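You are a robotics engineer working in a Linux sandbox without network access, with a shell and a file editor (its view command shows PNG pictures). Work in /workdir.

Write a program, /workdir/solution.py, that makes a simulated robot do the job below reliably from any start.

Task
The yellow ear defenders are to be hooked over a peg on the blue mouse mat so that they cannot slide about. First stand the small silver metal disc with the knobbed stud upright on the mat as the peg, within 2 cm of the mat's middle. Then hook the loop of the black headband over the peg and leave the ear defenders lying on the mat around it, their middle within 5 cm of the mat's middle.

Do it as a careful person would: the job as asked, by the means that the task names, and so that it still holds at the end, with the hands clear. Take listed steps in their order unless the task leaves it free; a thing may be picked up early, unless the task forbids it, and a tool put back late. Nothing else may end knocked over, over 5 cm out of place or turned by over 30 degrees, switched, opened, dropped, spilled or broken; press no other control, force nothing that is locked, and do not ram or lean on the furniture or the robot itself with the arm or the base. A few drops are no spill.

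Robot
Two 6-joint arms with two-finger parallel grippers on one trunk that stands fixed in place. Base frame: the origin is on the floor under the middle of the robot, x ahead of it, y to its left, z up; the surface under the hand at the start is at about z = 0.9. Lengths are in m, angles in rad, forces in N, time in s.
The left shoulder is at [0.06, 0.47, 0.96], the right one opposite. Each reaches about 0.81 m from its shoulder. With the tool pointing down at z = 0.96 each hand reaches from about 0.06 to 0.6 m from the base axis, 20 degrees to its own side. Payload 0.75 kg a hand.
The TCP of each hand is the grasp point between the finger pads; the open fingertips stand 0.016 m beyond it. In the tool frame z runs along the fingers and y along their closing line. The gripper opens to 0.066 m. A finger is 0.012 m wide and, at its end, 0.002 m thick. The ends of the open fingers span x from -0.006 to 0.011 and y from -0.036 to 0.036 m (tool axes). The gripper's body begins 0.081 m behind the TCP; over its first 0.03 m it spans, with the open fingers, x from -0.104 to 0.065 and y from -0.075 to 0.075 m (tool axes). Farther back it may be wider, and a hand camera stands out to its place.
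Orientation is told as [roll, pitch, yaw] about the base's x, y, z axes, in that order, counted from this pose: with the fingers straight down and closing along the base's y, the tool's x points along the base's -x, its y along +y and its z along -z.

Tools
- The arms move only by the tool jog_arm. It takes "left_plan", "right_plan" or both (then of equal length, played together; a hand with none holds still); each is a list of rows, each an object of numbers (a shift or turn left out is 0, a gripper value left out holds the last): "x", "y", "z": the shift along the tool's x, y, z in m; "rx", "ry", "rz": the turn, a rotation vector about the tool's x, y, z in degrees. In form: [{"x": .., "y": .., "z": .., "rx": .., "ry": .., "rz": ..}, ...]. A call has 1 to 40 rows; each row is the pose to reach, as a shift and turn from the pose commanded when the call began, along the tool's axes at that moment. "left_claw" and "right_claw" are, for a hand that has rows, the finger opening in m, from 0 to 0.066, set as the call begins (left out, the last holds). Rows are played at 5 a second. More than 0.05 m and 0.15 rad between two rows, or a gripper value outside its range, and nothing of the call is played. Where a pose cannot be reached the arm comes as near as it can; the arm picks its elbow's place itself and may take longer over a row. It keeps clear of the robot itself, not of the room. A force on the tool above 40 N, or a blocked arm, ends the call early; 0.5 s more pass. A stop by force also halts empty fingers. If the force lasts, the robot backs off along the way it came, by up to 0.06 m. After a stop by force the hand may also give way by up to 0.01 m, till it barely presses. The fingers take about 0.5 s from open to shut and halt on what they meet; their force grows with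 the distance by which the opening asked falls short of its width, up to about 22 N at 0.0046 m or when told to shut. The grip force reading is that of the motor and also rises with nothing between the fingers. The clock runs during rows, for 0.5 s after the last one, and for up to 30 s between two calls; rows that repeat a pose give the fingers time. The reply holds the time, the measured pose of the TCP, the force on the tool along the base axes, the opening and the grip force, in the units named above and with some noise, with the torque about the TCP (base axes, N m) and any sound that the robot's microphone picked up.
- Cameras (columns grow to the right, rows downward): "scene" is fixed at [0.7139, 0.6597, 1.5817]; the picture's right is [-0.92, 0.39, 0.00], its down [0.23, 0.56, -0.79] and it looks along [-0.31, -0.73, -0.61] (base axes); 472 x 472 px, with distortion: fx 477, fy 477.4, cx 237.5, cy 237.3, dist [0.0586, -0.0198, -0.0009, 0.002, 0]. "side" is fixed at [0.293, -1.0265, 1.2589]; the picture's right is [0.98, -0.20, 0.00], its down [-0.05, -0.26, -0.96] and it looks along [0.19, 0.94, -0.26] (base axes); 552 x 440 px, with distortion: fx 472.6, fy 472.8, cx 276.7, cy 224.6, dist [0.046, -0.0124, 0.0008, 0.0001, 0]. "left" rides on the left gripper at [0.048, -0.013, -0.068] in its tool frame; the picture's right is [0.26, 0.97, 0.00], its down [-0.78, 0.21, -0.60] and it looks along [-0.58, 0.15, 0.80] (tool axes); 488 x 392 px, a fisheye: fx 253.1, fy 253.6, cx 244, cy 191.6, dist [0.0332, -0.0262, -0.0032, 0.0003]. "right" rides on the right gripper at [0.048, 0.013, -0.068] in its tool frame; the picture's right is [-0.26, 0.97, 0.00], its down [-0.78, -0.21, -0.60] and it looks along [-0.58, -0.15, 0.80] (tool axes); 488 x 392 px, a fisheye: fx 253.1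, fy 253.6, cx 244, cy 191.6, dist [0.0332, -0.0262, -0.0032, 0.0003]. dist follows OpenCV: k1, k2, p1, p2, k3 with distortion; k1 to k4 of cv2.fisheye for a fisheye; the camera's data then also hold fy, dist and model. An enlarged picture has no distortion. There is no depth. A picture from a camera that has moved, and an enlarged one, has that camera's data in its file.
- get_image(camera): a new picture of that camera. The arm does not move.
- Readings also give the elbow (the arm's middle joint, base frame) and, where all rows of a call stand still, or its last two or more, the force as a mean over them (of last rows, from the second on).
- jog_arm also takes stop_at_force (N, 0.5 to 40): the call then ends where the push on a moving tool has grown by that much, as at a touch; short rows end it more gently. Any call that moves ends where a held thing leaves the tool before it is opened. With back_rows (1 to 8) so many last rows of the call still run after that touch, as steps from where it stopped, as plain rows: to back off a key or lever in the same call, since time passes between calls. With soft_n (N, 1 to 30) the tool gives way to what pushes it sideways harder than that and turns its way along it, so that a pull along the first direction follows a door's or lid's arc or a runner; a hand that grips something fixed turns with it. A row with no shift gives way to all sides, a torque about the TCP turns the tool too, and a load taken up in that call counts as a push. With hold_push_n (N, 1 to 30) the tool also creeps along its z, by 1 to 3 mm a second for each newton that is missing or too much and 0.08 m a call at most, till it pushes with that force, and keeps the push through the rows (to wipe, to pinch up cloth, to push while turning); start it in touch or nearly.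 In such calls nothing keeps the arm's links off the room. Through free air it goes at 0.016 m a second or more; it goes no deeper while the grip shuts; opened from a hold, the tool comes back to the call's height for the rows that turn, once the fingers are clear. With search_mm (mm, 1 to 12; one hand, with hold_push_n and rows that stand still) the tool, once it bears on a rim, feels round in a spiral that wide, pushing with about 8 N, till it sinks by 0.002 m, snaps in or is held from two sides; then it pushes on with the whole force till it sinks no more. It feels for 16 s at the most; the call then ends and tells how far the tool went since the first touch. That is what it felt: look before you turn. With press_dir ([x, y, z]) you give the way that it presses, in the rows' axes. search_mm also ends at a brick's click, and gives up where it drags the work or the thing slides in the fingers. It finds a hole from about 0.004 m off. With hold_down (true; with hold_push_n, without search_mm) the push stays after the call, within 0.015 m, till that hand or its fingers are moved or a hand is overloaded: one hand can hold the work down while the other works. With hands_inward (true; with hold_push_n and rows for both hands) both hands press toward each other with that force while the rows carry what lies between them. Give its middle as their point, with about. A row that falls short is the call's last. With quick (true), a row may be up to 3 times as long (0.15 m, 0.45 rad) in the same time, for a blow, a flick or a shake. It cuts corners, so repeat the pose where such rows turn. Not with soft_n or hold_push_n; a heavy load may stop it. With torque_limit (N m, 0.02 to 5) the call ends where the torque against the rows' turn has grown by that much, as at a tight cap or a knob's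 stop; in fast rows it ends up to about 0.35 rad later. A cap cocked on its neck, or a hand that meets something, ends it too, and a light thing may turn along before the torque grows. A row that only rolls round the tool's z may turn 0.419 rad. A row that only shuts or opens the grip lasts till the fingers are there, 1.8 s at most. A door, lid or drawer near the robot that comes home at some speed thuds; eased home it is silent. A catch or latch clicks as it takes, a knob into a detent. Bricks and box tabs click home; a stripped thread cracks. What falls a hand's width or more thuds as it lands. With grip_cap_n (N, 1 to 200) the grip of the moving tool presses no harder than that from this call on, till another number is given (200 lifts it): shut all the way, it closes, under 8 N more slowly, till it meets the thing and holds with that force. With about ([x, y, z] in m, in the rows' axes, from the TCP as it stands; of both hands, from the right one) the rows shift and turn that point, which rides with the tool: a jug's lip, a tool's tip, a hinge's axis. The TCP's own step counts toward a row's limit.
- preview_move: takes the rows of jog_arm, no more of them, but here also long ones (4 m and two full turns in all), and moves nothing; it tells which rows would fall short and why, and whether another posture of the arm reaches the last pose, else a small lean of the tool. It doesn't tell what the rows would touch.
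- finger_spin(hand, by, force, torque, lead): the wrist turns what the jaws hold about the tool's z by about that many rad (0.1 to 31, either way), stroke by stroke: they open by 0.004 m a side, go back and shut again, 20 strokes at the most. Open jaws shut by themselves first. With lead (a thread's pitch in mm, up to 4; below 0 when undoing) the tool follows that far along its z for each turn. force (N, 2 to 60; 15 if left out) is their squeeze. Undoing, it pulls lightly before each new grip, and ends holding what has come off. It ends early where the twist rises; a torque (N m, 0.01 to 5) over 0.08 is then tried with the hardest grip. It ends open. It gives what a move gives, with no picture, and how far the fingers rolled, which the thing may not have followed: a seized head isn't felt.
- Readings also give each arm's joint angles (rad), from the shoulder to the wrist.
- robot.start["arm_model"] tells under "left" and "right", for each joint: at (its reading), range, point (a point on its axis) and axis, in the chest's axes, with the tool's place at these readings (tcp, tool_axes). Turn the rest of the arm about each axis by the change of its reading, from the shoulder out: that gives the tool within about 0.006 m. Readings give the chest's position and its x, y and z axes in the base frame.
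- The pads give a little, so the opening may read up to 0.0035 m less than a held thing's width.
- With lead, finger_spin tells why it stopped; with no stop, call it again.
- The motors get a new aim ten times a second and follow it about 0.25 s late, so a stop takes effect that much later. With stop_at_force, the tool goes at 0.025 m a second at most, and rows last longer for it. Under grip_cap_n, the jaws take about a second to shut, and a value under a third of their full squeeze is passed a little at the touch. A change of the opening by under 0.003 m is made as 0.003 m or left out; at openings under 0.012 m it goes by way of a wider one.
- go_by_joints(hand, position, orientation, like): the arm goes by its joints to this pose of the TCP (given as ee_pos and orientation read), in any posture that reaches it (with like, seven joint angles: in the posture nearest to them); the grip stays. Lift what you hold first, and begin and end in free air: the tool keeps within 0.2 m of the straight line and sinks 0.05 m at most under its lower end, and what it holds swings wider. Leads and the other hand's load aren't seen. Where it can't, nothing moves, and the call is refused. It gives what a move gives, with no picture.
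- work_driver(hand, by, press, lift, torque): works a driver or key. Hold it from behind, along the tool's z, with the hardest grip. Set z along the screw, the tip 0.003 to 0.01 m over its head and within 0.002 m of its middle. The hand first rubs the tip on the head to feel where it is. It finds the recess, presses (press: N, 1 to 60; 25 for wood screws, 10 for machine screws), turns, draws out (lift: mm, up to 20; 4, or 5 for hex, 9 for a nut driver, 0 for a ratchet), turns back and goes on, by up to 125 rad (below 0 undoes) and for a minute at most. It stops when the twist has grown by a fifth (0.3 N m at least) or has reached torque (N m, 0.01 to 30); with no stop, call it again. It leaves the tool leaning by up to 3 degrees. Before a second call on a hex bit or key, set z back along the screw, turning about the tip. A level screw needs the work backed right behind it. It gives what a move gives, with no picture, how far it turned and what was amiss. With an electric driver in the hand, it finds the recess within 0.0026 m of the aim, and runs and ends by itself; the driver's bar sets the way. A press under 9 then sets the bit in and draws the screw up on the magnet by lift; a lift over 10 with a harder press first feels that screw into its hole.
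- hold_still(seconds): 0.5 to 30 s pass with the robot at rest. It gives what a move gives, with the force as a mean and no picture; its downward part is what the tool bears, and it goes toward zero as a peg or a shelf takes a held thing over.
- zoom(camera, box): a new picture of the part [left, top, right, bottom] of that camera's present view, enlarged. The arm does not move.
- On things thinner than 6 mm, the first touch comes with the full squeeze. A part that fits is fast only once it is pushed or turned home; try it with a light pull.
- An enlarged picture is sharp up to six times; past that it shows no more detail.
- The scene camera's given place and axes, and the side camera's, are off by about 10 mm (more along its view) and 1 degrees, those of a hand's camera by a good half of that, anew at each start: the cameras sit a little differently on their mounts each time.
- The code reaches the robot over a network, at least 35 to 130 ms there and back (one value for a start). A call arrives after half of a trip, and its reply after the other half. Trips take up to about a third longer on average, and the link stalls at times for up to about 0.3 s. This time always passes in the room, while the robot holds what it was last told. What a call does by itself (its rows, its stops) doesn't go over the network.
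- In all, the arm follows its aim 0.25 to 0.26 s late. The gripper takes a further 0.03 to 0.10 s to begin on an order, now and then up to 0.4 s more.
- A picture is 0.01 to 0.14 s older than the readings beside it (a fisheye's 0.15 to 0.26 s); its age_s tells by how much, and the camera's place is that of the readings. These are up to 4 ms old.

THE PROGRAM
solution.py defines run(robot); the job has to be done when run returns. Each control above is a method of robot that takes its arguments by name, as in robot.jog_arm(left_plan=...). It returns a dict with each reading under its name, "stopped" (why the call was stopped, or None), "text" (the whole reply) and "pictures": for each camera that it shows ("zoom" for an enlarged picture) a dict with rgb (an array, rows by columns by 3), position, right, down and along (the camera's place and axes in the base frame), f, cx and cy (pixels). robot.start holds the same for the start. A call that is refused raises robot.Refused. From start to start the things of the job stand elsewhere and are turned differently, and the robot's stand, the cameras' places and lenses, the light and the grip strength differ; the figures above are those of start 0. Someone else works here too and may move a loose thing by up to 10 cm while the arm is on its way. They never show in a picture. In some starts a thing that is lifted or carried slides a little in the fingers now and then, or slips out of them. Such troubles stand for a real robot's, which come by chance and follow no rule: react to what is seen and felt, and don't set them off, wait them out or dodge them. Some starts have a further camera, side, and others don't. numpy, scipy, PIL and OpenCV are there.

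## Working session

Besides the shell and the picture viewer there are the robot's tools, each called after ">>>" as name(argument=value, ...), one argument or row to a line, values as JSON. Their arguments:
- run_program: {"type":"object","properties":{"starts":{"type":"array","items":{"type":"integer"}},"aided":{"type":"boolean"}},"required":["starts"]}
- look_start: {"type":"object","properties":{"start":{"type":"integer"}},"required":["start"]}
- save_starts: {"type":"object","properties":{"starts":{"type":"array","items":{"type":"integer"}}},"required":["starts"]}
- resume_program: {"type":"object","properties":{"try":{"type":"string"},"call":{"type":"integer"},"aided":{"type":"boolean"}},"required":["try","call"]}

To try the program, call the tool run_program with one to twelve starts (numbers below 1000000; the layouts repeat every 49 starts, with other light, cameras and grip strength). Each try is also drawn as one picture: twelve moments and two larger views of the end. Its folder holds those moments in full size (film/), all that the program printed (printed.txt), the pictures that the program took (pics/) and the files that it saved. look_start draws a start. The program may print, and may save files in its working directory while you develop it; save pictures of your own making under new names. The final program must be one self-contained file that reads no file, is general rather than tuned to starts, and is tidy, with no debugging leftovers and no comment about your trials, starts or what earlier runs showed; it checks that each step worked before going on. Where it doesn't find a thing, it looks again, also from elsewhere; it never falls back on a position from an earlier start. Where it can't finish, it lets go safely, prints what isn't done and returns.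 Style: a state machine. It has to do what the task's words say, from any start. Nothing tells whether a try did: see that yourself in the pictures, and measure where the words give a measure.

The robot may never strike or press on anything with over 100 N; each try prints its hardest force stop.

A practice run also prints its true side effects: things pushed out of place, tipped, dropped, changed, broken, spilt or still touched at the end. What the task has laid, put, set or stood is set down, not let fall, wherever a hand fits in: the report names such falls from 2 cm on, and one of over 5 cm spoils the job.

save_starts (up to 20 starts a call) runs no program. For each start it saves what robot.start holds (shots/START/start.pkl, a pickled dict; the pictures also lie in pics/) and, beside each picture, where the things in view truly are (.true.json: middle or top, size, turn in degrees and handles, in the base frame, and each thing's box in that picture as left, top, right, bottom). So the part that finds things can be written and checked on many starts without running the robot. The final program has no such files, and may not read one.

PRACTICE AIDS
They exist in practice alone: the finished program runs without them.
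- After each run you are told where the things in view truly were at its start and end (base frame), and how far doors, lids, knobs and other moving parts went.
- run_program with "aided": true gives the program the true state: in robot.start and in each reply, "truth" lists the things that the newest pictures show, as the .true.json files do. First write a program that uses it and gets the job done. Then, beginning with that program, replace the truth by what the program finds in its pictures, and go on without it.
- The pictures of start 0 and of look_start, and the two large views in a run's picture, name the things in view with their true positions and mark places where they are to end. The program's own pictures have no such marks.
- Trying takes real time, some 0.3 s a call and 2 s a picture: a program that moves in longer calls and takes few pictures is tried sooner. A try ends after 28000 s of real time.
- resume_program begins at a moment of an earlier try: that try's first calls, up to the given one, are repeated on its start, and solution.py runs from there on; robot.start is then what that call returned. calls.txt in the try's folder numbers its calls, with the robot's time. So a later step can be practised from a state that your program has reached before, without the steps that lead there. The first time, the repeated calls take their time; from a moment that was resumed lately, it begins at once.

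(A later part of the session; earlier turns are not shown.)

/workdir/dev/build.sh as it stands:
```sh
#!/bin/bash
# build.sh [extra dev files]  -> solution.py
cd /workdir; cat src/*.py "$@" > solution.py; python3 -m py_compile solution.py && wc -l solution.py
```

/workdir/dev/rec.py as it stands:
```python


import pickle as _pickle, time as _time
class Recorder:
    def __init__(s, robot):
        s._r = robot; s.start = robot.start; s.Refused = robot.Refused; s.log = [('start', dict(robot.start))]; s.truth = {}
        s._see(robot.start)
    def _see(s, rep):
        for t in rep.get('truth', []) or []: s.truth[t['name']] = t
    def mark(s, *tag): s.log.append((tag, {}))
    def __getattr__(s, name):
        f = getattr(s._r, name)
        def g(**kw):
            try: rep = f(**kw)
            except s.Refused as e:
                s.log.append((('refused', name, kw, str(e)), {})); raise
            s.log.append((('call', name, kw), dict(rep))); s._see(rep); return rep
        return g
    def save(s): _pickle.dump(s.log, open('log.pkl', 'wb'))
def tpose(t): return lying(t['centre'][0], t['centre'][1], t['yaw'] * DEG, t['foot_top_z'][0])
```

View /workdir/runs/015_start28/film.png

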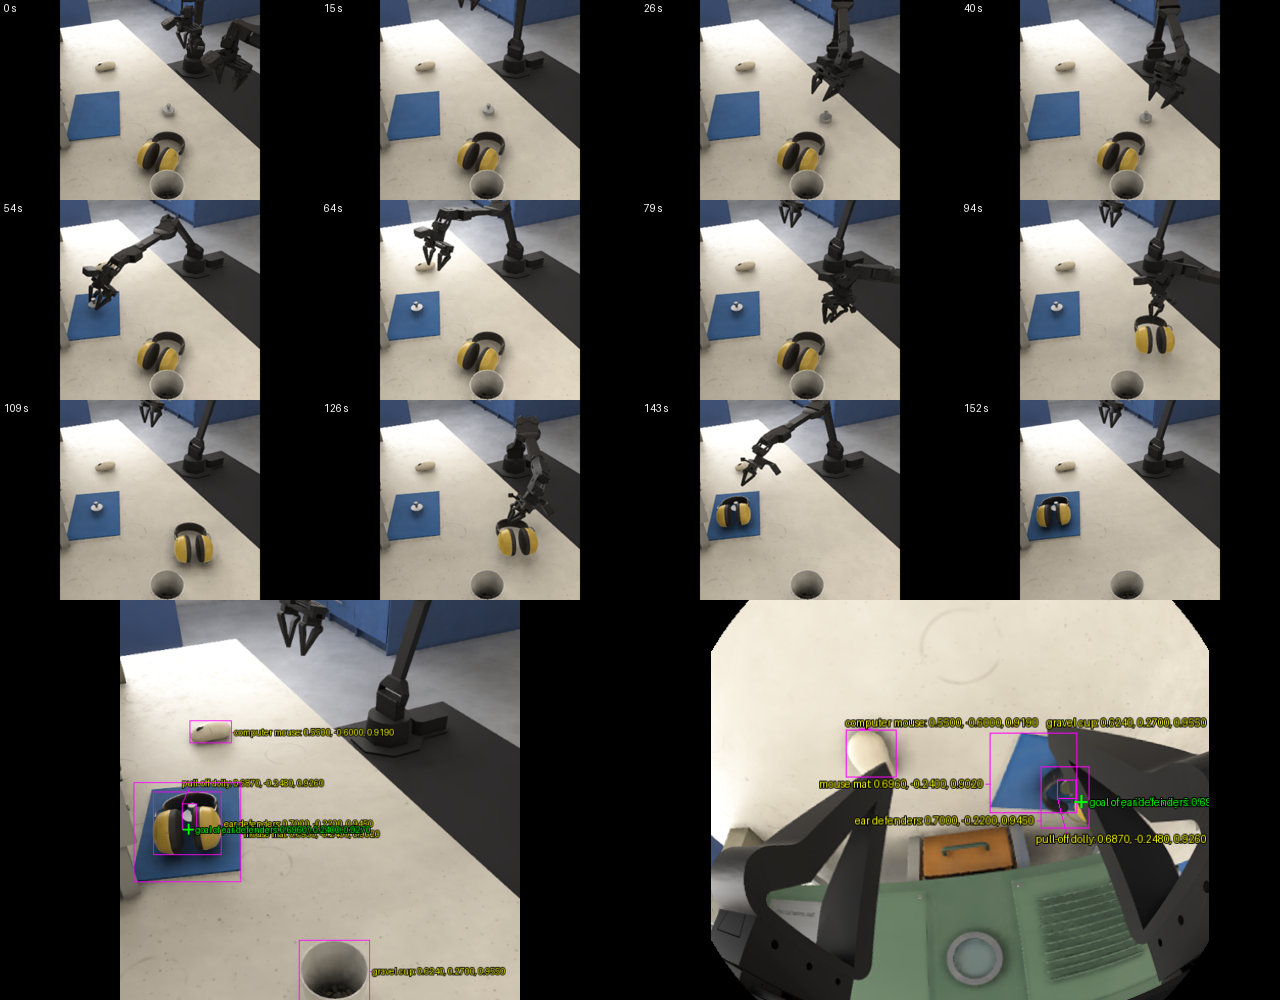

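View /workdir/runs/015_start38/film.png

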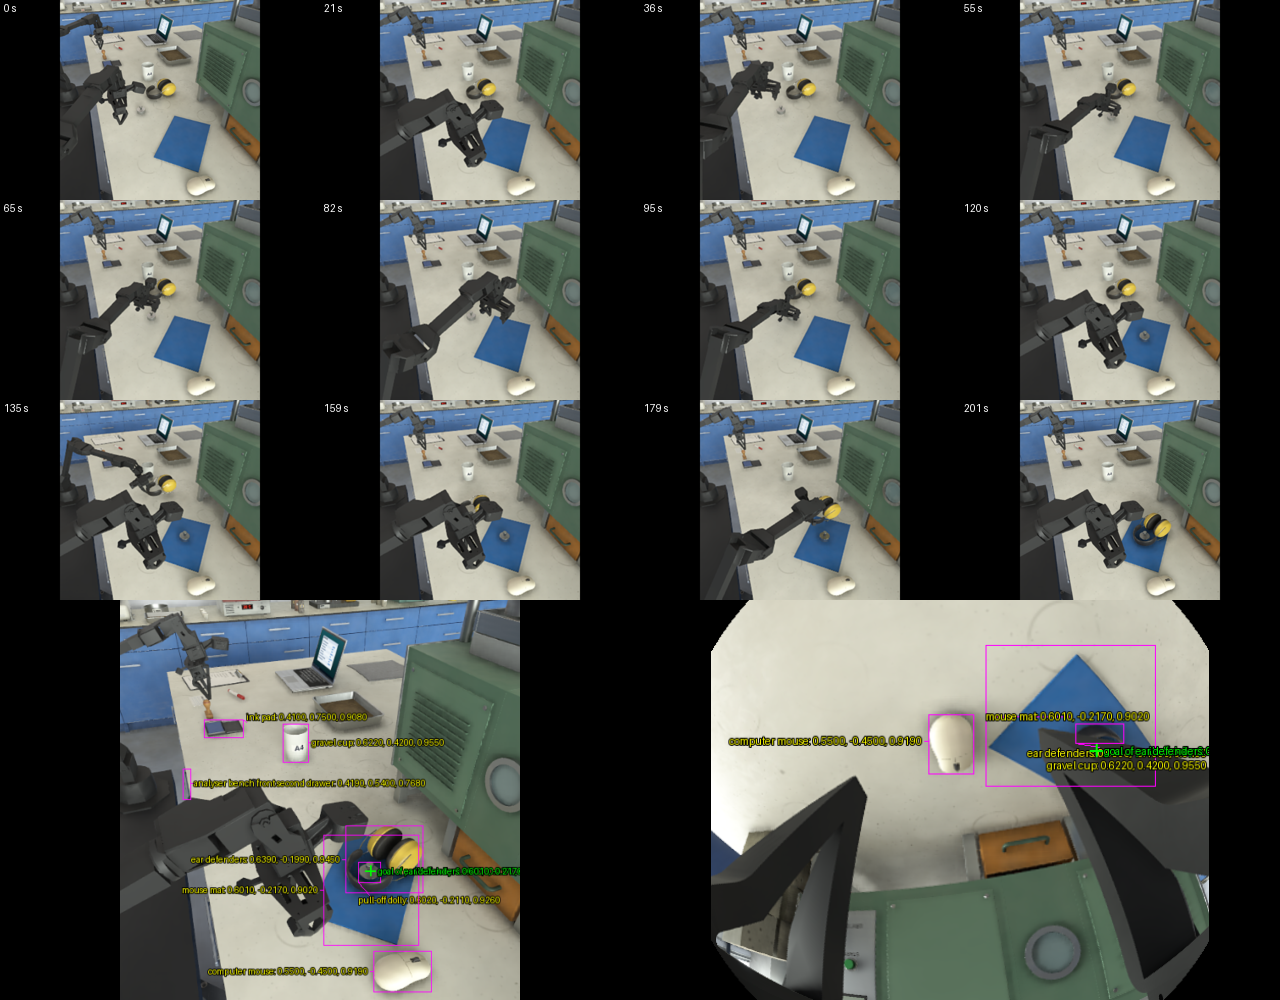

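```bash
cd /workdir; cp solution.py dev/solution_015.py; python3 dev/an.py runs/014_start23; python3 dev/an.py runs/014_start13 | head -70
```

```text
c0 t0 cpu1 SURVEY None 
c4 t11 cpu6 INSPECT None mat(-3,-7,1d) ears(4,-8,-2d) beaker(13,-7) peg(6,-2)
     c7 r mat(4,0,2d) tilt [-0.8 -3.5  0.1] rise 6
c7 t17 cpu7 LOCATE peg 
     c10 l peg(2,5) tilt [-2.3 -0.9  0. ] rise 0
     c10 l ears(7,-2,-2d) tilt [-2.3 -0.9  0. ] rise 0
     c12 l beaker(3,0) tilt [-2.3 -0.9  0. ] rise 0
c12 t27 cpu7 PLAN peg 
c12 t27 cpu10 LOCATE peg 
     c15 r peg(5,1) tilt [-1.1 -4.3  0.2] rise 7
     c15 r ears(5,6,1d) tilt [-1.1 -4.3  0.2] rise 7
c15 t37 cpu11 PLAN peg 
c15 t37 cpu13 APPROACH peg right phi -179 lean 36 tw 0 final True
     c17 r peg(6,-7) tilt [-1.3 -3.5  0.2] rise 7
     c19 r peg(6,-8) tilt [-1.6 -2.8  0.2] rise 8
     c21 r peg(9,-5) tilt [-1.6 -3.5  0.3] rise 8
c22 t47 cpu13 GRASP peg 
c23 t48 cpu13 LIFT peg 
     c25 held True peg(8,-5) tilt 1/0 low 18/18 w 0.0485
c25 t50 cpu13 CONVEY peg sag 0
     c27 held True peg(5,-4) tilt 1/1 low 27/25 w 0.0485
     c27 r mat(6,-3,2d) tilt [-1.4 -3.2  0.2] rise 8
c27 t56 cpu13 SET_DOWN peg sag 0
c30 t60 cpu13 LET_GO peg true low 0.904
c32 t64 cpu13 INSPECT peg mat(6,-3,2d) ears(5,6,1d) beaker(3,0) peg(5,-3)
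     c34 r mat(3,-1,2d) tilt [-0.8 -3.4  0.1] rise 6
     c34 r peg(4,0) tilt [-0.8 -3.4  0.1] rise 6
c34 t67 cpu14 LOCATE ears 
     c37 l ears(2,1,-2d) tilt [-1.7 -1.  -0. ] rise 5
c37 t73 cpu14 PLAN ears 
c37 t73 cpu17 LOCATE ears 
     c40 r ears(6,2,2d) tilt [-1.3 -3.8  0.5] rise 8
c40 t84 cpu17 PLAN ears 
c40 t84 cpu21 APPROACH ears right phi -17 lean 41 tw 21 final True
     c42 r ears NOT SEEN tilt [-1.3 -3.8  0.5] rise 8
c42 t91 cpu21 RECOVER ears 
c42 t91 cpu21 INSPECT ears mat(3,-1,2d) ears(69,43,-6d) beaker(3,0) peg(4,0)
     c44 r mat(4,-1,2d) tilt [-0.8 -3.5  0.4] rise 6
     c44 r peg(3,1) tilt [-0.8 -3.5  0.4] rise 6
c44 t95 cpu22 LOCATE ears 
     c47 l ears(-2,3,-3d) tilt [-1.4 -0.9 -0. ] rise 5
     c49 l ears(-0,-0,-3d) tilt [-1.2 -1.1 -0. ] rise 5
c49 t104 cpu23 PLAN ears 
c49 t104 cpu26 LOCATE ears 
     c52 r ears(5,0,1d) tilt [-1.2 -3.7  0.7] rise 8
c52 t115 cpu27 PLAN ears 
c52 t115 cpu30 APPROACH ears right phi 0 lean 21 tw 22 final True
     c54 r ears(5,-5,1d) tilt [-1.2 -3.9  0.7] rise 8
     c56 r ears(5,-6,2d) tilt [-0.7 -4.3  0.5] rise 7
     c58 r ears(5,-7,2d) tilt [-0.7 -4.2  0.5] rise 7
c58 t125 cpu30 GRASP ears 
c59 t127 cpu30 LIFT ears 
     c62 held True ears(5,-5,2d) tilt 1/0 low 30/30 w 0.0118
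c62 t130 cpu30 CONVEY ears sag 0
     c64 held True ears(7,-5,1d) tilt 13/11 low 35/24 w 0.0118
     c64 r mat(3,-1,1d) tilt [-0.5 -2.7  0.9] rise 6
     c64 r peg NOT SEEN tilt [-0.5 -2.7  0.9] rise 6
     c66 held True ears(6,-5,1d) tilt 12/11 low 28/17 w 0.0118
     c66 r mat(2,-0,1d) tilt [-0.5 -2.5  1. ] rise 6
     c66 r peg NOT SEEN tilt [-0.5 -2.5  1. ] rise 6
c66 t137 cpu31 SET_DOWN ears sag 0
c70 t143 cpu31 LET_GO ears true low 0.903
c72 t147 cpu31 INSPECT ears mat(2,-0,1d) ears(-0,1,1d) beaker(3,0) peg(1,1)
     c74 r mat(4,-2,1d) tilt [-0.6 -3.1  1. ] rise 7
     c74 r ears(3,-1,1d) tilt [-0.6 -3.1  1. ] rise 7
     c74 r peg(3,-1) tilt [-0.6 -3.1  1. ] rise 7
c74 t150 cpu31 FINISH ears 
c0 t0 cpu1 SURVEY None 
c4 t10 cpu6 INSPECT None mat(6,-2,-1d) ears(-8,11,0d) beaker(7,-18) peg(-11,10)
     c7 r mat(5,2,-0d) tilt [-2.8  1.2  0.5] rise 4
c7 t16 cpu7 LOCATE peg 
     c9 r peg(5,9) tilt [-2.8  0.9  0.5] rise 4
     c9 r ears(6,13,-0d) tilt [-2.8  0.9  0.5] rise 4
c9 t19 cpu7 PLAN peg 
c9 t19 cpu8 APPROACH peg right phi -179 lean 27 tw 0 final True
     c11 r peg(5,11) tilt [-3.   0.9  0.6] rise 2
c11 t23 cpu9 RECOVER peg 
c11 t23 cpu9 INSPECT peg mat(5,2,-0d) ears(6,13,-0d) beaker(7,-18) peg(5,11)
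     c13 r mat(4,4,-0d) tilt [-3.1  1.4  0.6] rise 3
c13 t28 cpu10 LOCATE peg 
     c15 r peg(5,9) tilt [-3.2  0.8  0.7] rise 3
     c15 r ears(6,14,0d) tilt [-3.2  0.8  0.7] rise 3
c15 t30 cpu10 PLAN peg 
c15 t30 cpu12 APPROACH peg right phi 179 lean 15 tw 0 final True
     c17 r peg(4,10) tilt [-3.5  0.6  0.8] rise 4
     c20 r peg(2,8) tilt [-3.2  0.3  0.7] rise 3
     c22 r peg(1,8) tilt [-3.3  0.3  0.7] rise 2
c22 t39 cpu12 GRASP peg 
c23 t41 cpu12 LIFT peg 
     c25 held True peg(1,8) tilt 0/0 low 21/21 w 0.049
c25 t43 cpu12 CONVEY peg sag 0
     c27 held True peg(2,5) tilt 0/1 low 23/22 w 0.049
     c27 r mat(3,5,1d) tilt [-3.5  1.4  0.8] rise 3
c27 t49 cpu13 SET_DOWN peg sag 0
c30 t53 cpu13 LET_GO peg true low 0.904
c32 t57 cpu13 INSPECT peg mat(3,5,1d) ears(6,14,0d) beaker(7,-18) peg(2,5)
     c34 r mat(3,5,-0d) tilt [-3.4  1.4  0.8] rise 3
     c34 r peg(3,6) tilt [-3.4  1.4  0.8] rise 3
c34 t59 cpu13 LOCATE ears 
     c37 l ears(-0,-8,-4d) tilt [ 2.2 -1.4 -1.6] rise 3
     c39 l beaker(1,-6) tilt [ 2.2 -1.4 -1.6] rise 3
c39 t68 cpu13 PLAN ears 
c39 t68 cpu14 APPROACH ears left phi 77 lean 6 tw 47 final False
     c41 l ears(3,-10,-4d) tilt [ 2.5 -1.6 -2. ] rise 3
     c43 l ears(4,-8,-4d) tilt [ 2.8 -1.  -2.2] rise 3
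     c45 l ears(5,-6,-4d) tilt [ 2.7 -1.1 -2.1] rise 4
c45 t78 cpu15 GRASP ears 
c46 t81 cpu15 DRAG ears 
c47 t85 cpu15 LET_GO ears true low 0.887
c49 t90 cpu15 LOCATE ears 
     c51 l ears(-2,-6,-4d) tilt [ 1.8 -1.  -1.7] rise 4
c51 t94 cpu16 PLAN ears 
c51 t94 cpu17 LOCATE ears 
     c54 r ears(-0,15,2d) tilt [-3.6  0.9  1. ] rise 1
c54 t104 cpu17 PLAN ears 
c54 t104 cpu19 APPROACH ears right phi -20 lean 21 tw 21 final True
     c56 r ears(-4,14,3d) tilt [-3.3  0.6  1. ] rise -1
     c58 r ears(-4,14,3d) tilt [-3.2  0.6  0.9] rise -1
     c60 r ears(-5,13,3d) tilt [-3.   0.5  0.9] rise -1
c60 t113 cpu19 GRASP ears 
c61 t115 cpu19 LIFT ears 
     c63 held True ears(-6,10,2d) tilt 4/3 low 0/-3 w 0.0074
c63 t117 cpu19 CONVEY ears sag 4
   call 64 STOP stopped in row 6 (right hand): the held thing left the tool; the commanded pose is now the measured one
c64 t119 cpu19 RECOVER ears 
c65 t120 cpu19 LET_GO ears true low 0.9
c66 t122 cpu19 INSPECT ears mat(3,5,-0d) ears(16,-25,-1d) beaker(1,-6) peg(3,6)
     c68 r mat(5,3,-0d) tilt [-3.   1.2  0.8] rise 3
     c68 r peg(5,4) tilt [-3.   1.2  0.8] rise 3
c68 t126 cpu20 LOCATE ears 
     c70 r ears(2,12,1d) tilt [-3.5  0.6  1.1] rise 0
c70 t129 cpu21 PLAN ears 
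c70 t129 cpu22 APPROACH ears right phi -3 lean 0 tw 22 final True
     c72 r ears(-0,10,2d) tilt [-3.8 -0.2  1.2] rise -0
     c74 r ears(-2,10,2d) tilt [-4.1 -0.2  1.3] rise -1
     c76 r ears(-2,9,2d) tilt [-3.2  0.3  1. ] rise 1
c76 t138 cpu22 GRASP ears 
```

```bash
cd /workdir && dev/build.sh dev/rec.py dev/log.py; cat summ2.py | head -40; ls runs/015_start28; cat runs/015_start28/calls.txt | head -5
```

```text
1559 solution.py
import json,glob,pickle,numpy as np
L=np.array([0.06,0.47]);R=np.array([0.06,-0.47])
sizes=set()
for i in range(40):
    s=pickle.load(open(f'shots/{i}/start.pkl','rb'))
    T={}
    for f in glob.glob(f'shots/{i}/pics/*.true.json'):
        for t in json.load(open(f))['things']: T[t['name']]=t
    d=np.array(T['pull-off dolly']['centre'][:2]);m=np.array(T['mouse mat']['centre'][:2]);e=np.array(T['ear defenders']['centre'][:2]);h=np.array(T['ear defenders']['handles'][0][:2])
    for n in T:
        if 'size' in T[n]: sizes.add((n,tuple(T[n]['size']),tuple(T[n]['foot_top_z'])))
    n=np.linalg.norm
    b=[(k[15:],v['handles'][0][:2]) for k,v in T.items() if 'bench' in k][:1]
    c=T.get('gravel cup',{}).get('centre')
    print(f"{i:2d} dolly R{n(d-R):.2f} L{n(d-L):.2f} mat R{n(m-R):.2f} L{n(m-L):.2f} ear R{n(e-R):.2f} L{n(e-L):.2f} apex R{n(h-R):.2f} L{n(h-L):.2f} cup {c and c[:2]} {n(e-c[:2]) if c else 0:.2f} {n(h-c[:2]) if c else 0:.2f}",b,s['left_ee_pos'][:2],s['right_ee_pos'][:2])
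print(sizes)
print(set(tuple(map(tuple,pickle.load(open(f'shots/{i}/start.pkl','rb'))['arm_model']['left']['point'][:2])) for i in range(40)))
calls.txt
film
film.png
pics
printed.txt
solution.py
1 7.0 s jog_arm
2 7.0 s get_image
3 11.0 s jog_arm
4 11.1 s get_image
5 14.6 s jog_arm
```

>>> run_program(
  starts=[28,38,39,49,50,51,52,53,54,55,56,57],
  aided=true,
)

```text
start 28: the program ran to its end; ended at 135 s after 77 calls; force stops 0; side effects: none; picture: runs/016_start28/film.png
truly, at the start (base frame, m): pull-off dolly middle [0.422, -0.105, 0.922], turned 18.0 degrees; mouse mat middle [0.697, -0.24, 0.902], turned 72.0 degrees; ear defenders middle [0.548, 0.101, 0.941], turned 128.0 degrees; analyser bench front third drawer middle [0.419, -0.29, 0.768], slid to 0.0 (shut 0.0, open 0.38); gravel cup middle [0.624, 0.27, 0.955], turned 0.0 degrees
truly, at the end (base frame, m): pull-off dolly middle [0.687, -0.245, 0.926], turned 19.0 degrees; mouse mat middle [0.697, -0.24, 0.902], turned 72.0 degrees; ear defenders middle [0.699, -0.213, 0.945], turned 164.0 degrees; ink pad middle [0.41, 0.6, 0.908], turned -90.0 degrees; computer mouse middle [0.55, -0.6, 0.919], turned -90.0 degrees; gravel cup middle [0.624, 0.27, 0.955], turned 0.0 degrees; analyser bench front second drawer middle [0.419, 0.39, 0.768], slid to 0.0 (shut 0.0, open 0.38); analyser bench front third drawer middle [0.419, -0.29, 0.768], slid to 0.0 (shut 0.0, open 0.38)
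truly, parts that move: analyser bench front third drawer slides from 0 (shut) to 380 (open) mm: 0 at the start, 0 to 0 on the way, 0 at the end; analyser bench front second drawer slides from 0 (shut) to 380 (open) mm: 0 at the start, 0 to 0 on the way, 0 at the end; particle analyser catch drawer slides from 0 (shut) to 220 (open) mm: 0 at the start, 0 to 0 on the way, 0 at the end
done: the ear defenders lie on the mat, hooked over the peg

start 38: the program ran to its end; ended at 212 s after 116 calls; force stops 0; side effects: none; picture: runs/016_start38/film.png
truly, at the start (base frame, m): pull-off dolly middle [0.463, 0.062, 0.922], turned 85.0 degrees; mouse mat middle [0.601, -0.217, 0.902], turned 48.0 degrees; ear defenders middle [0.632, 0.198, 0.941], turned 96.0 degrees; ink pad middle [0.41, 0.75, 0.908], turned -90.0 degrees; rubber stamp middle [0.37, 0.9, 0.939], turned -90.0 degrees; analyser bench front third drawer middle [0.419, -0.14, 0.768], slid to 0.0 (shut 0.0, open 0.38); computer mouse middle [0.55, -0.45, 0.919], turned -90.0 degrees; gravel cup middle [0.622, 0.42, 0.955], turned 0.0 degrees; index card middle [0.35, 1.1, 0.901], turned -86.0 degrees
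truly, at the end (base frame, m): pull-off dolly middle [0.602, -0.216, 0.926], turned 67.0 degrees; mouse mat middle [0.601, -0.217, 0.902], turned 48.0 degrees; ear defenders middle [0.629, -0.206, 0.945], turned 106.0 degrees; computer mouse middle [0.55, -0.45, 0.919], turned -90.0 degrees; gravel cup middle [0.622, 0.42, 0.955], turned 0.0 degrees; ink pad middle [0.41, 0.75, 0.908], turned -90.0 degrees; analyser bench front second drawer middle [0.419, 0.54, 0.768], slid to 0.0 (shut 0.0, open 0.38)
truly, parts that move: analyser bench front third drawer slides from 0 (shut) to 380 (open) mm: 0 at the start, 0 to 0 on the way, 0 at the end; particle analyser catch drawer slides from 0 (shut) to 220 (open) mm: 0 at the start, 0 to 0 on the way, 0 at the end; analyser bench front second drawer slides from 0 (shut) to 380 (open) mm: 0 at the start, 0 to 0 on the way, 0 at the end
approach: the peg has been moved
done: the ear defenders lie on the mat, hooked over the peg

start 39: the program ran to its end; ended at 168 s after 91 calls; force stops 0; side effects: none; picture: runs/016_start39/film.png
truly, at the start (base frame, m): pull-off dolly middle [0.453, 0.008, 0.922], turned -121.0 degrees; mouse mat middle [0.504, -0.223, 0.902], turned 32.0 degrees; ear defenders middle [0.478, 0.167, 0.941], turned -44.0 degrees; ink pad middle [0.46, 0.7, 0.908], turned -90.0 degrees; rubber stamp middle [0.42, 0.85, 0.939], turned -90.0 degrees; gravel cup middle [0.5, 0.403, 0.955], turned 0.0 degrees; analyser bench front second drawer middle [0.469, 0.49, 0.768], slid to 0.0 (shut 0.0, open 0.38); index card middle [0.4, 1.05, 0.901], turned -86.0 degrees; analyser bench front third drawer middle [0.469, -0.19, 0.768], slid to 0.0 (shut 0.0, open 0.38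)
truly, at the end (base frame, m): pull-off dolly middle [0.505, -0.22, 0.926], turned -148.0 degrees; mouse mat middle [0.504, -0.223, 0.902], turned 32.0 degrees; ear defenders middle [0.489, -0.246, 0.945], turned -31.0 degrees; gravel cup middle [0.5, 0.403, 0.955], turned 0.0 degrees; computer mouse middle [0.6, -0.5, 0.919], turned -90.0 degrees; ink pad middle [0.46, 0.7, 0.908], turned -90.0 degrees; analyser bench front second drawer middle [0.469, 0.49, 0.768], slid to 0.0 (shut 0.0, open 0.38)
truly, parts that move: analyser bench front second drawer slides from 0 (shut) to 380 (open) mm: 0 at the start, 0 to 0 on the way, 0 at the end; analyser bench front third drawer slides from 0 (shut) to 380 (open) mm: 0 at the start, 0 to 0 on the way, 0 at the end
approach: the peg has been moved
done: the ear defenders lie on the mat, hooked over the peg

start 49: the program ran to its end; ended at 210 s after 116 calls; force stops 0; side effects: none; picture: runs/016_start49/film.png
truly, at the start (base frame, m): pull-off dolly middle [0.305, -0.026, 0.922], turned -16.0 degrees; mouse mat middle [0.58, -0.269, 0.902], turned -134.0 degrees; ear defenders middle [0.596, 0.154, 0.941], turned 127.0 degrees; analyser bench front third drawer middle [0.419, -0.19, 0.768], slid to 0.0 (shut 0.0, open 0.38); computer mouse middle [0.55, -0.5, 0.919], turned -90.0 degrees
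truly, at the end (base frame, m): pull-off dolly middle [0.581, -0.268, 0.926], turned -42.0 degrees; mouse mat middle [0.58, -0.269, 0.902], turned -134.0 degrees; ear defenders middle [0.598, -0.244, 0.945], turned 128.0 degrees; computer mouse middle [0.55, -0.5, 0.919], turned -90.0 degrees; gravel cup middle [0.581, 0.37, 0.955], turned 0.0 degrees
truly, parts that move: analyser bench front third drawer slides from 0 (shut) to 380 (open) mm: 0 at the start, 0 to 0 on the way, 0 at the end; analyser bench front second drawer slides from 0 (shut) to 380 (open) mm: 0 at the start, 0 to 0 on the way, 0 at the end; particle analyser catch drawer slides from 0 (shut) to 220 (open) mm: 0 at the start, 0 to 0 on the way, 0 at the end
approach: the peg has been moved
convey: stopped in row 10 (right hand): the held thing left the tool; the commanded pose is now the measured one
convey: stopped in row 6 (right hand): the held thing left the tool; the commanded pose is now the measured one
done: the ear defenders lie on the mat, hooked over the peg

start 50: the program ran to its end; ended at 106 s after 65 calls; force stops 0; side effects: none; picture: runs/016_start50/film.png
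truly, at the start (base frame, m): pull-off dolly middle [0.328, -0.172, 0.922], turned 81.0 degrees; mouse mat middle [0.554, -0.231, 0.902], turned 10.0 degrees; ear defenders middle [0.404, 0.044, 0.941], turned 179.0 degrees; gravel cup middle [0.448, 0.32, 0.955], turned 0.0 degrees; ink pad middle [0.46, 0.65, 0.908], turned -90.0 degrees; analyser bench front second drawer middle [0.469, 0.44, 0.768], slid to 0.0 (shut 0.0, open 0.38); analyser bench front third drawer middle [0.469, -0.24, 0.768], slid to 0.0 (shut 0.0, open 0.38); rubber stamp middle [0.42, 0.8, 0.939], turned -90.0 degrees; computer mouse middle [0.6, -0.55, 0.919], turned -90.0 degrees
truly, at the end (base frame, m): pull-off dolly middle [0.555, -0.229, 0.926], turned 81.0 degrees; mouse mat middle [0.554, -0.231, 0.902], turned 9.0 degrees; ear defenders middle [0.58, -0.217, 0.945], turned 130.0 degrees; gravel cup middle [0.448, 0.32, 0.955], turned 0.0 degrees; ink pad middle [0.46, 0.65, 0.908], turned -90.0 degrees; computer mouse middle [0.6, -0.55, 0.919], turned -90.0 degrees; analyser bench front second drawer middle [0.469, 0.44, 0.768], slid to 0.0 (shut 0.0, open 0.38); rubber stamp middle [0.42, 0.8, 0.939], turned -90.0 degrees
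truly, parts that move: analyser bench front second drawer slides from 0 (shut) to 380 (open) mm: 0 at the start, 0 to 0 on the way, 0 at the end; analyser bench front third drawer slides from 0 (shut) to 380 (open) mm: 0 at the start, 0 to 0 on the way, 0 at the end
done: the ear defenders lie on the mat, hooked over the peg

start 51: the program ran to its end; ended at 149 s after 81 calls; force stops 0; side effects: none; picture: runs/016_start51/film.png
truly, at the start (base frame, m): pull-off dolly middle [0.333, -0.162, 0.922], turned 63.0 degrees; mouse mat middle [0.584, -0.165, 0.902], turned -7.0 degrees; ear defenders middle [0.311, 0.107, 0.941], turned 61.0 degrees; gravel cup middle [0.45, 0.326, 0.955], turned 0.0 degrees; analyser bench front third drawer middle [0.419, -0.29, 0.768], slid to 0.0 (shut 0.0, open 0.38)
truly, at the end (base frame, m): pull-off dolly middle [0.587, -0.166, 0.926], turned 45.0 degrees; mouse mat middle [0.586, -0.167, 0.902], turned -6.0 degrees; ear defenders middle [0.579, -0.198, 0.945], turned -13.0 degrees; gravel cup middle [0.45, 0.326, 0.955], turned 0.0 degrees; ink pad middle [0.41, 0.6, 0.908], turned -90.0 degrees; computer mouse middle [0.55, -0.6, 0.919], turned -90.0 degrees; rubber stamp middle [0.37, 0.75, 0.939], turned -90.0 degrees
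truly, parts that move: analyser bench front third drawer slides from 0 (shut) to 380 (open) mm: 0 at the start, 0 to 0 on the way, 0 at the end; analyser bench front second drawer slides from 0 (shut) to 380 (open) mm: 0 at the start, 0 to 0 on the way, 0 at the end
approach: the peg has been moved
lift: stopped in row 2 (right hand): the held thing left the tool; the commanded pose is now the measured one
done: the ear defenders lie on the mat, hooked over the peg

start 52: the program ran to its end; ended at 111 s after 58 calls; force stops 0; side effects: none; picture: runs/016_start52/film.png
truly, at the start (base frame, m): pull-off dolly middle [0.261, 0.202, 0.922], turned -140.0 degrees; mouse mat middle [0.378, -0.056, 0.902], turned -11.0 degrees; ear defenders middle [0.476, 0.328, 0.941], turned 93.0 degrees; analyser bench front third drawer middle [0.419, -0.14, 0.768], slid to 0.0 (shut 0.0, open 0.38); gravel cup middle [0.45, 0.553, 0.955], turned 0.0 degrees
truly, at the end (base frame, m): pull-off dolly middle [0.379, -0.058, 0.926], turned -140.0 degrees; mouse mat middle [0.378, -0.056, 0.902], turned -11.0 degrees; ear defenders middle [0.407, -0.057, 0.945], turned 91.0 degrees; gravel cup middle [0.45, 0.553, 0.955], turned 0.0 degrees; computer mouse middle [0.55, -0.45, 0.919], turned -90.0 degrees
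truly, parts that move: analyser bench front third drawer slides from 0 (shut) to 380 (open) mm: 0 at the start, 0 to 0 on the way, 0 at the end; analyser bench front second drawer slides from 0 (shut) to 380 (open) mm: 0 at the start, 0 to 0 on the way, 0 at the end
done: the ear defenders lie on the mat, hooked over the peg

start 53: the program ran to its end; ended at 151 s after 86 calls; force stops 0; side effects: none; picture: runs/016_start53/film.png
truly, at the start (base frame, m): pull-off dolly middle [0.31, -0.04, 0.922], turned -56.0 degrees; mouse mat middle [0.534, -0.229, 0.902], turned -159.0 degrees; ear defenders middle [0.358, 0.203, 0.941], turned 15.0 degrees; analyser bench front third drawer middle [0.469, -0.19, 0.768], slid to 0.0 (shut 0.0, open 0.38); gravel cup middle [0.5, 0.431, 0.955], turned 0.0 degrees
truly, at the end (base frame, m): pull-off dolly middle [0.532, -0.229, 0.926], turned -77.0 degrees; mouse mat middle [0.532, -0.229, 0.902], turned -159.0 degrees; ear defenders middle [0.562, -0.229, 0.945], turned 87.0 degrees; gravel cup middle [0.5, 0.431, 0.955], turned 0.0 degrees; computer mouse middle [0.6, -0.5, 0.919], turned -90.0 degrees; ink pad middle [0.46, 0.7, 0.908], turned -90.0 degrees
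truly, parts that move: analyser bench front third drawer slides from 0 (shut) to 380 (open) mm: 0 at the start, 0 to 0 on the way, 0 at the end; analyser bench front second drawer slides from 0 (shut) to 380 (open) mm: 0 at the start, 0 to 0 on the way, 0 at the end
approach: the peg has been moved
done: the ear defenders lie on the mat, hooked over the peg

start 54: the program ran to its end; ended at 168 s after 84 calls; force stops 0; side effects: none; picture: runs/016_start54/film.png
truly, at the start (base frame, m): pull-off dolly middle [0.359, 0.022, 0.922], turned 169.0 degrees; mouse mat middle [0.619, -0.153, 0.902], turned -174.0 degrees; ear defenders middle [0.652, 0.259, 0.941], turned 5.0 degrees; analyser bench front third drawer middle [0.419, -0.09, 0.768], slid to 0.0 (shut 0.0, open 0.38); computer mouse middle [0.55, -0.4, 0.919], turned -90.0 degrees
truly, at the end (base frame, m): pull-off dolly middle [0.621, -0.15, 0.926], turned 143.0 degrees; mouse mat middle [0.619, -0.153, 0.902], turned -174.0 degrees; ear defenders middle [0.616, -0.18, 0.945], turned -15.0 degrees; computer mouse middle [0.55, -0.4, 0.919], turned -90.0 degrees; gravel cup middle [0.608, 0.47, 0.955], turned 0.0 degrees; ink pad middle [0.41, 0.8, 0.908], turned -90.0 degrees
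truly, parts that move: analyser bench front third drawer slides from 0 (shut) to 380 (open) mm: 0 at the start, 0 to 0 on the way, 0 at the end; particle analyser catch drawer slides from 0 (shut) to 220 (open) mm: 0 at the start, 0 to 0 on the way, 0 at the end; analyser bench front second drawer slides from 0 (shut) to 380 (open) mm: 0 at the start, 0 to 0 on the way, 0 at the end
approach: the peg has been moved
done: the ear defenders lie on the mat, hooked over the peg

start 55: the program ran to its end; ended at 193 s after 99 calls; force stops 0; side effects: none; picture: runs/016_start55/film.png
truly, at the start (base frame, m): pull-off dolly middle [0.301, 0.08, 0.922], turned 43.0 degrees; mouse mat middle [0.415, -0.294, 0.902], turned 7.0 degrees; ear defenders middle [0.497, 0.167, 0.941], turned 126.0 degrees; analyser bench front third drawer middle [0.419, -0.19, 0.768], slid to 0.0 (shut 0.0, open 0.38); computer mouse middle [0.55, -0.5, 0.919], turned -90.0 degrees; gravel cup middle [0.419, 0.37, 0.955], turned 0.0 degrees
truly, at the end (base frame, m): pull-off dolly middle [0.418, -0.295, 0.926], turned 28.0 degrees; mouse mat middle [0.418, -0.297, 0.902], turned 7.0 degrees; ear defenders middle [0.45, -0.285, 0.945], turned 106.0 degrees; gravel cup middle [0.419, 0.37, 0.955], turned 0.0 degrees; computer mouse middle [0.55, -0.5, 0.919], turned -90.0 degrees; analyser bench front second drawer middle [0.419, 0.49, 0.768], slid to 0.0 (shut 0.0, open 0.38)
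truly, parts that move: analyser bench front third drawer slides from 0 (shut) to 380 (open) mm: 0 at the start, 0 to 0 on the way, 0 at the end; analyser bench front second drawer slides from 0 (shut) to 380 (open) mm: 0 at the start, 0 to 0 on the way, 0 at the end
approach: the ears has been moved
done: the ear defenders lie on the mat, hooked over the peg

start 56: the program ran to its end; ended at 129 s after 78 calls; force stops 0; side effects: none; picture: runs/016_start56/film.png
truly, at the start (base frame, m): pull-off dolly middle [0.408, -0.096, 0.922], turned 42.0 degrees; mouse mat middle [0.503, -0.323, 0.902], turned -170.0 degrees; ear defenders middle [0.42, 0.159, 0.941], turned 177.0 degrees; gravel cup middle [0.5, 0.336, 0.955], turned 0.0 degrees; ink pad middle [0.46, 0.7, 0.908], turned -90.0 degrees; analyser bench front second drawer middle [0.469, 0.49, 0.768], slid to 0.0 (shut 0.0, open 0.38); analyser bench front third drawer middle [0.469, -0.19, 0.768], slid to 0.0 (shut 0.0, open 0.38); computer mouse middle [0.6, -0.5, 0.919], turned -90.0 degrees; rubber stamp middle [0.42, 0.85, 0.939], turned -90.0 degrees
truly, at the end (base frame, m): pull-off dolly middle [0.504, -0.322, 0.926], turned 43.0 degrees; mouse mat middle [0.503, -0.323, 0.902], turned -170.0 degrees; ear defenders middle [0.536, -0.304, 0.945], turned 122.0 degrees; gravel cup middle [0.5, 0.336, 0.955], turned 0.0 degrees; computer mouse middle [0.6, -0.5, 0.919], turned -90.0 degrees; ink pad middle [0.46, 0.7, 0.908], turned -90.0 degrees; analyser bench front second drawer middle [0.469, 0.49, 0.768], slid to 0.0 (shut 0.0, open 0.38)
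truly, parts that move: analyser bench front second drawer slides from 0 (shut) to 380 (open) mm: 0 at the start, 0 to 0 on the way, 0 at the end; analyser bench front third drawer slides from 0 (shut) to 380 (open) mm: 0 at the start, 0 to 0 on the way, 0 at the end
convey: stopped in row 12 (right hand): the held thing left the tool; the commanded pose is now the measured one
done: the ear defenders lie on the mat, hooked over the peg

start 57: the program ran to its end; ended at 235 s after 125 calls; force stops 0; side effects: none; picture: runs/016_start57/film.png
truly, at the start (base frame, m): pull-off dolly middle [0.461, 0.128, 0.922], turned -132.0 degrees; mouse mat middle [0.633, -0.159, 0.902], turned 54.0 degrees; ear defenders middle [0.679, 0.28, 0.941], turned -16.0 degrees; analyser bench front third drawer middle [0.569, -0.14, 0.768], slid to 0.0 (shut 0.0, open 0.38)
truly, at the end (base frame, m): pull-off dolly middle [0.631, -0.159, 0.926], turned -147.0 degrees; mouse mat middle [0.633, -0.159, 0.902], turned 54.0 degrees; ear defenders middle [0.625, -0.186, 0.945], turned -14.0 degrees; gravel cup middle [0.6, 0.501, 0.955], turned 0.0 degrees; computer mouse middle [0.7, -0.45, 0.919], turned -90.0 degrees; ink pad middle [0.56, 0.75, 0.908], turned -90.0 degrees
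truly, parts that move: analyser bench front third drawer slides from 0 (shut) to 380 (open) mm: 0 at the start, 0 to 0 on the way, 0 at the end; analyser bench front second drawer slides from 0 (shut) to 380 (open) mm: 0 at the start, 0 to 0 on the way, 0 at the end
done: the ear defenders lie on the mat, hooked over the peg
```

```bash
cd /workdir && python3 dev/an.py runs/016_start28 | head -32; cat dev/calls.py; python3 dev/calls.py runs/016_start28 18 32 right
```

```text
c0 t0 cpu1 SURVEY None 
c4 t10 cpu6 INSPECT None mat(10,1,0d) ears(11,9,-0d) beaker(-8,-33) peg(-8,5)
     c7 r mat(5,3,1d) tilt [-2.5 -2.7  1.2] rise 7
c7 t17 cpu6 LOCATE peg 
     c9 r peg(7,-0) tilt [-2.8 -3.1  1.2] rise 7
     c9 r ears(10,2,-1d) tilt [-2.8 -3.1  1.2] rise 7
c9 t20 cpu6 PLAN peg 
c9 t20 cpu7 APPROACH peg right phi -177 lean 44 tw 0 final True
     c11 r peg(12,0) tilt [-1.8 -3.4  1.4] rise 3
     c13 r peg(11,-1) tilt [-1.2 -3.5  1.5] rise 2
     c15 r peg(10,-2) tilt [-1.3 -3.6  1.6] rise 2
c15 t28 cpu7 GRASP peg 
c16 t30 cpu7 LIFT peg 
     c18 held True peg(13,-2) tilt 4/1 low 16/18 w 0.0482
c18 t31 cpu7 CONVEY peg sag 0
     c20 held True peg(8,3) tilt 3/2 low 24/30 w 0.0482
     c20 r mat(-3,-4,1d) tilt [-1.7 -2.5  1.8] rise 6
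c20 t38 cpu8 SET_DOWN peg sag 0
c23 t41 cpu8 LET_GO peg true low 0.905
c25 t45 cpu8 INSPECT peg mat(-3,-4,1d) ears(10,2,-1d) beaker(-8,-33) peg(6,3)
     c27 r mat(4,1,0d) tilt [-2.1 -2.4  2. ] rise 7
     c27 r peg(6,2) tilt [-2.1 -2.4  2. ] rise 7
c27 t48 cpu8 LOCATE ears 
     c30 l ears(1,-8,-7d) tilt [-0.4 -1.4  0.1] rise 3
     c32 l beaker(3,-9) tilt [-0.4 -1.4  0.1] rise 3
c32 t57 cpu9 PLAN ears 
c32 t57 cpu10 APPROACH ears left phi 19 lean 11 tw 21 final False
     c34 l ears(8,-12,-6d) tilt [ 0.3 -2.2 -0.4] rise 3
     c36 l ears(8,-8,-6d) tilt [-0.  -2.5 -0.3] rise 2
     c38 l ears(8,-6,-6d) tilt [-0.1 -2.6 -0.3] rise 1
c39 t66 cpu10 GRASP ears 
c40 t68 cpu10 LIFT ears 
import os; os.chdir('/workdir')
from common import *
k=0; a,b=int(sys.argv[2]),int(sys.argv[3])
for tag,r in walk(sys.argv[1]):
    if tag[0]=='call':
        k+=1
        if a<=k<=b:
            h=[s for s in('left','right') if s+'_plan' in tag[2]]
            h=h[0] if h else sys.argv[4]
            t=r['T'].get('ear defenders')
            print(k,tag[1],len(tag[2].get(h+'_plan',[])),tag[2].get(h+'_claw'),'t%.1f'%r['time'],r[h+"_ee_pos"],'q',np.round(r[h+'_joint angles'],2),'F',r[h+'_wrist_force'],'w',r[h+'_grip_width'],(r.get('stopped') or '')[:20],t and (t['centre'],t['yaw'],t['tilt']))
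18 get_image 0 None t31.3 [0.4309, -0.1058, 0.9399] q [ 0.97  0.31  0.    1.75 -0.89  0.69  1.3 ] F [1.1, 0.2, -11.2] w 0.0482  ([0.548, 0.101, 0.941], 128.0, 0)
19 jog_arm 27 None t37.5 [0.6993, -0.2375, 0.9476] q [ 0.38  0.78  0.    0.9  -0.16  0.77  0.18] F [-27.6, -11.6, -4.2] w 0.0482  ([0.548, 0.101, 0.941], 128.0, 0)
20 get_image 0 None t37.5 [0.6993, -0.2375, 0.9476] q [ 0.38  0.78  0.    0.9  -0.16  0.77  0.18] F [-27.6, -11.6, -4.2] w 0.0482  ([0.548, 0.101, 0.941], 128.0, 0)
21 jog_arm 3 None t38.8 [0.6908, -0.2436, 0.9421] q [ 0.38  0.73  0.    1.01 -0.17  0.7   0.19] F [29.8, 11.7, -0.7] w 0.0482  ([0.548, 0.101, 0.941], 128.0, 0)
22 jog_arm 3 None t40.0 [0.6914, -0.246, 0.9318] q [ 0.38  0.73  0.    1.04 -0.19  0.65  0.21] F [4.6, 1.2, 6.4] w 0.0482  ([0.548, 0.101, 0.941], 128.0, 0)
23 jog_arm 4 None t41.3 [0.6908, -0.2425, 0.9224] q [ 0.38  0.74  0.    1.06 -0.2   0.63  0.22] F [4.0, 1.0, 5.5] w 0.0482  ([0.548, 0.101, 0.941], 128.0, 0)
24 jog_arm 4 0.066 t42.9 [0.6909, -0.2413, 0.9223] q [ 0.38  0.74  0.    1.06 -0.2   0.62  0.22] F [-6.5, -3.3, 2.7] w 0.0659  ([0.548, 0.101, 0.941], 128.0, 0)
25 jog_arm 8 None t45.1 [0.6417, -0.2539, 0.9795] q [ 0.39  0.5   0.    1.31 -0.21  0.62  0.24] F [20.6, 8.5, -1.4] w 0.0659  ([0.548, 0.101, 0.941], 128.0, 0)
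26 jog_arm 10 0.066 t47.7 [0.5849, -0.2872, 1.0784] q [ 0.35  0.45  0.    0.92 -0.04  1.37 -0.01] F [2.8, 2.1, -8.0] w 0.0659  ([0.548, 0.101, 0.941], 128.0, 0)
27 get_image 0 None t47.7 [0.5849, -0.2872, 1.0784] q [ 0.35  0.45  0.    0.92 -0.04  1.37 -0.01] F [2.8, 2.1, -8.0] w 0.0659  ([0.548, 0.101, 0.941], 128.0, 0)
28 jog_arm 12 0.066 t51.2 [0.3579, -0.4426, 1.1707] q [ 0.12 -0.28  0.    1.51 -0.04  1.7  -0.02] F [12.9, 1.2, 8.5] w 0.0659  ([0.548, 0.101, 0.941], 128.0, 0)
29 jog_arm 13 0.066 t54.4 [0.4851, 0.1503, 1.1075] q [0.64 0.5  0.   0.71 0.01 1.66 0.  ] F [-19.9, 16.4, -15.2] w 0.0659  ([0.548, 0.101, 0.941], 128.0, 0)
30 get_image 0 None t54.4 [0.3572, -0.4425, 1.1705] q [ 0.12 -0.29  0.    1.52 -0.04  1.7  -0.02] F [11.4, 1.4, 7.1] w 0.0659  ([0.548, 0.101, 0.941], 128.0, 0)
31 jog_arm 7 0.066 t56.7 [0.5235, 0.2725, 1.1479] q [ 0.4   0.29  0.    0.94  0.02  1.51 -0.  ] F [21.6, -9.9, 13.9] w 0.0659  ([0.548, 0.101, 0.941], 128.0, 0)
32 get_image 0 None t56.7 [0.3569, -0.4425, 1.1704] q [ 0.12 -0.29  0.    1.52 -0.04  1.7  -0.02] F [10.5, 1.0, 6.4] w 0.0659  ([0.548, 0.101, 0.941], 128.0, 0)
```

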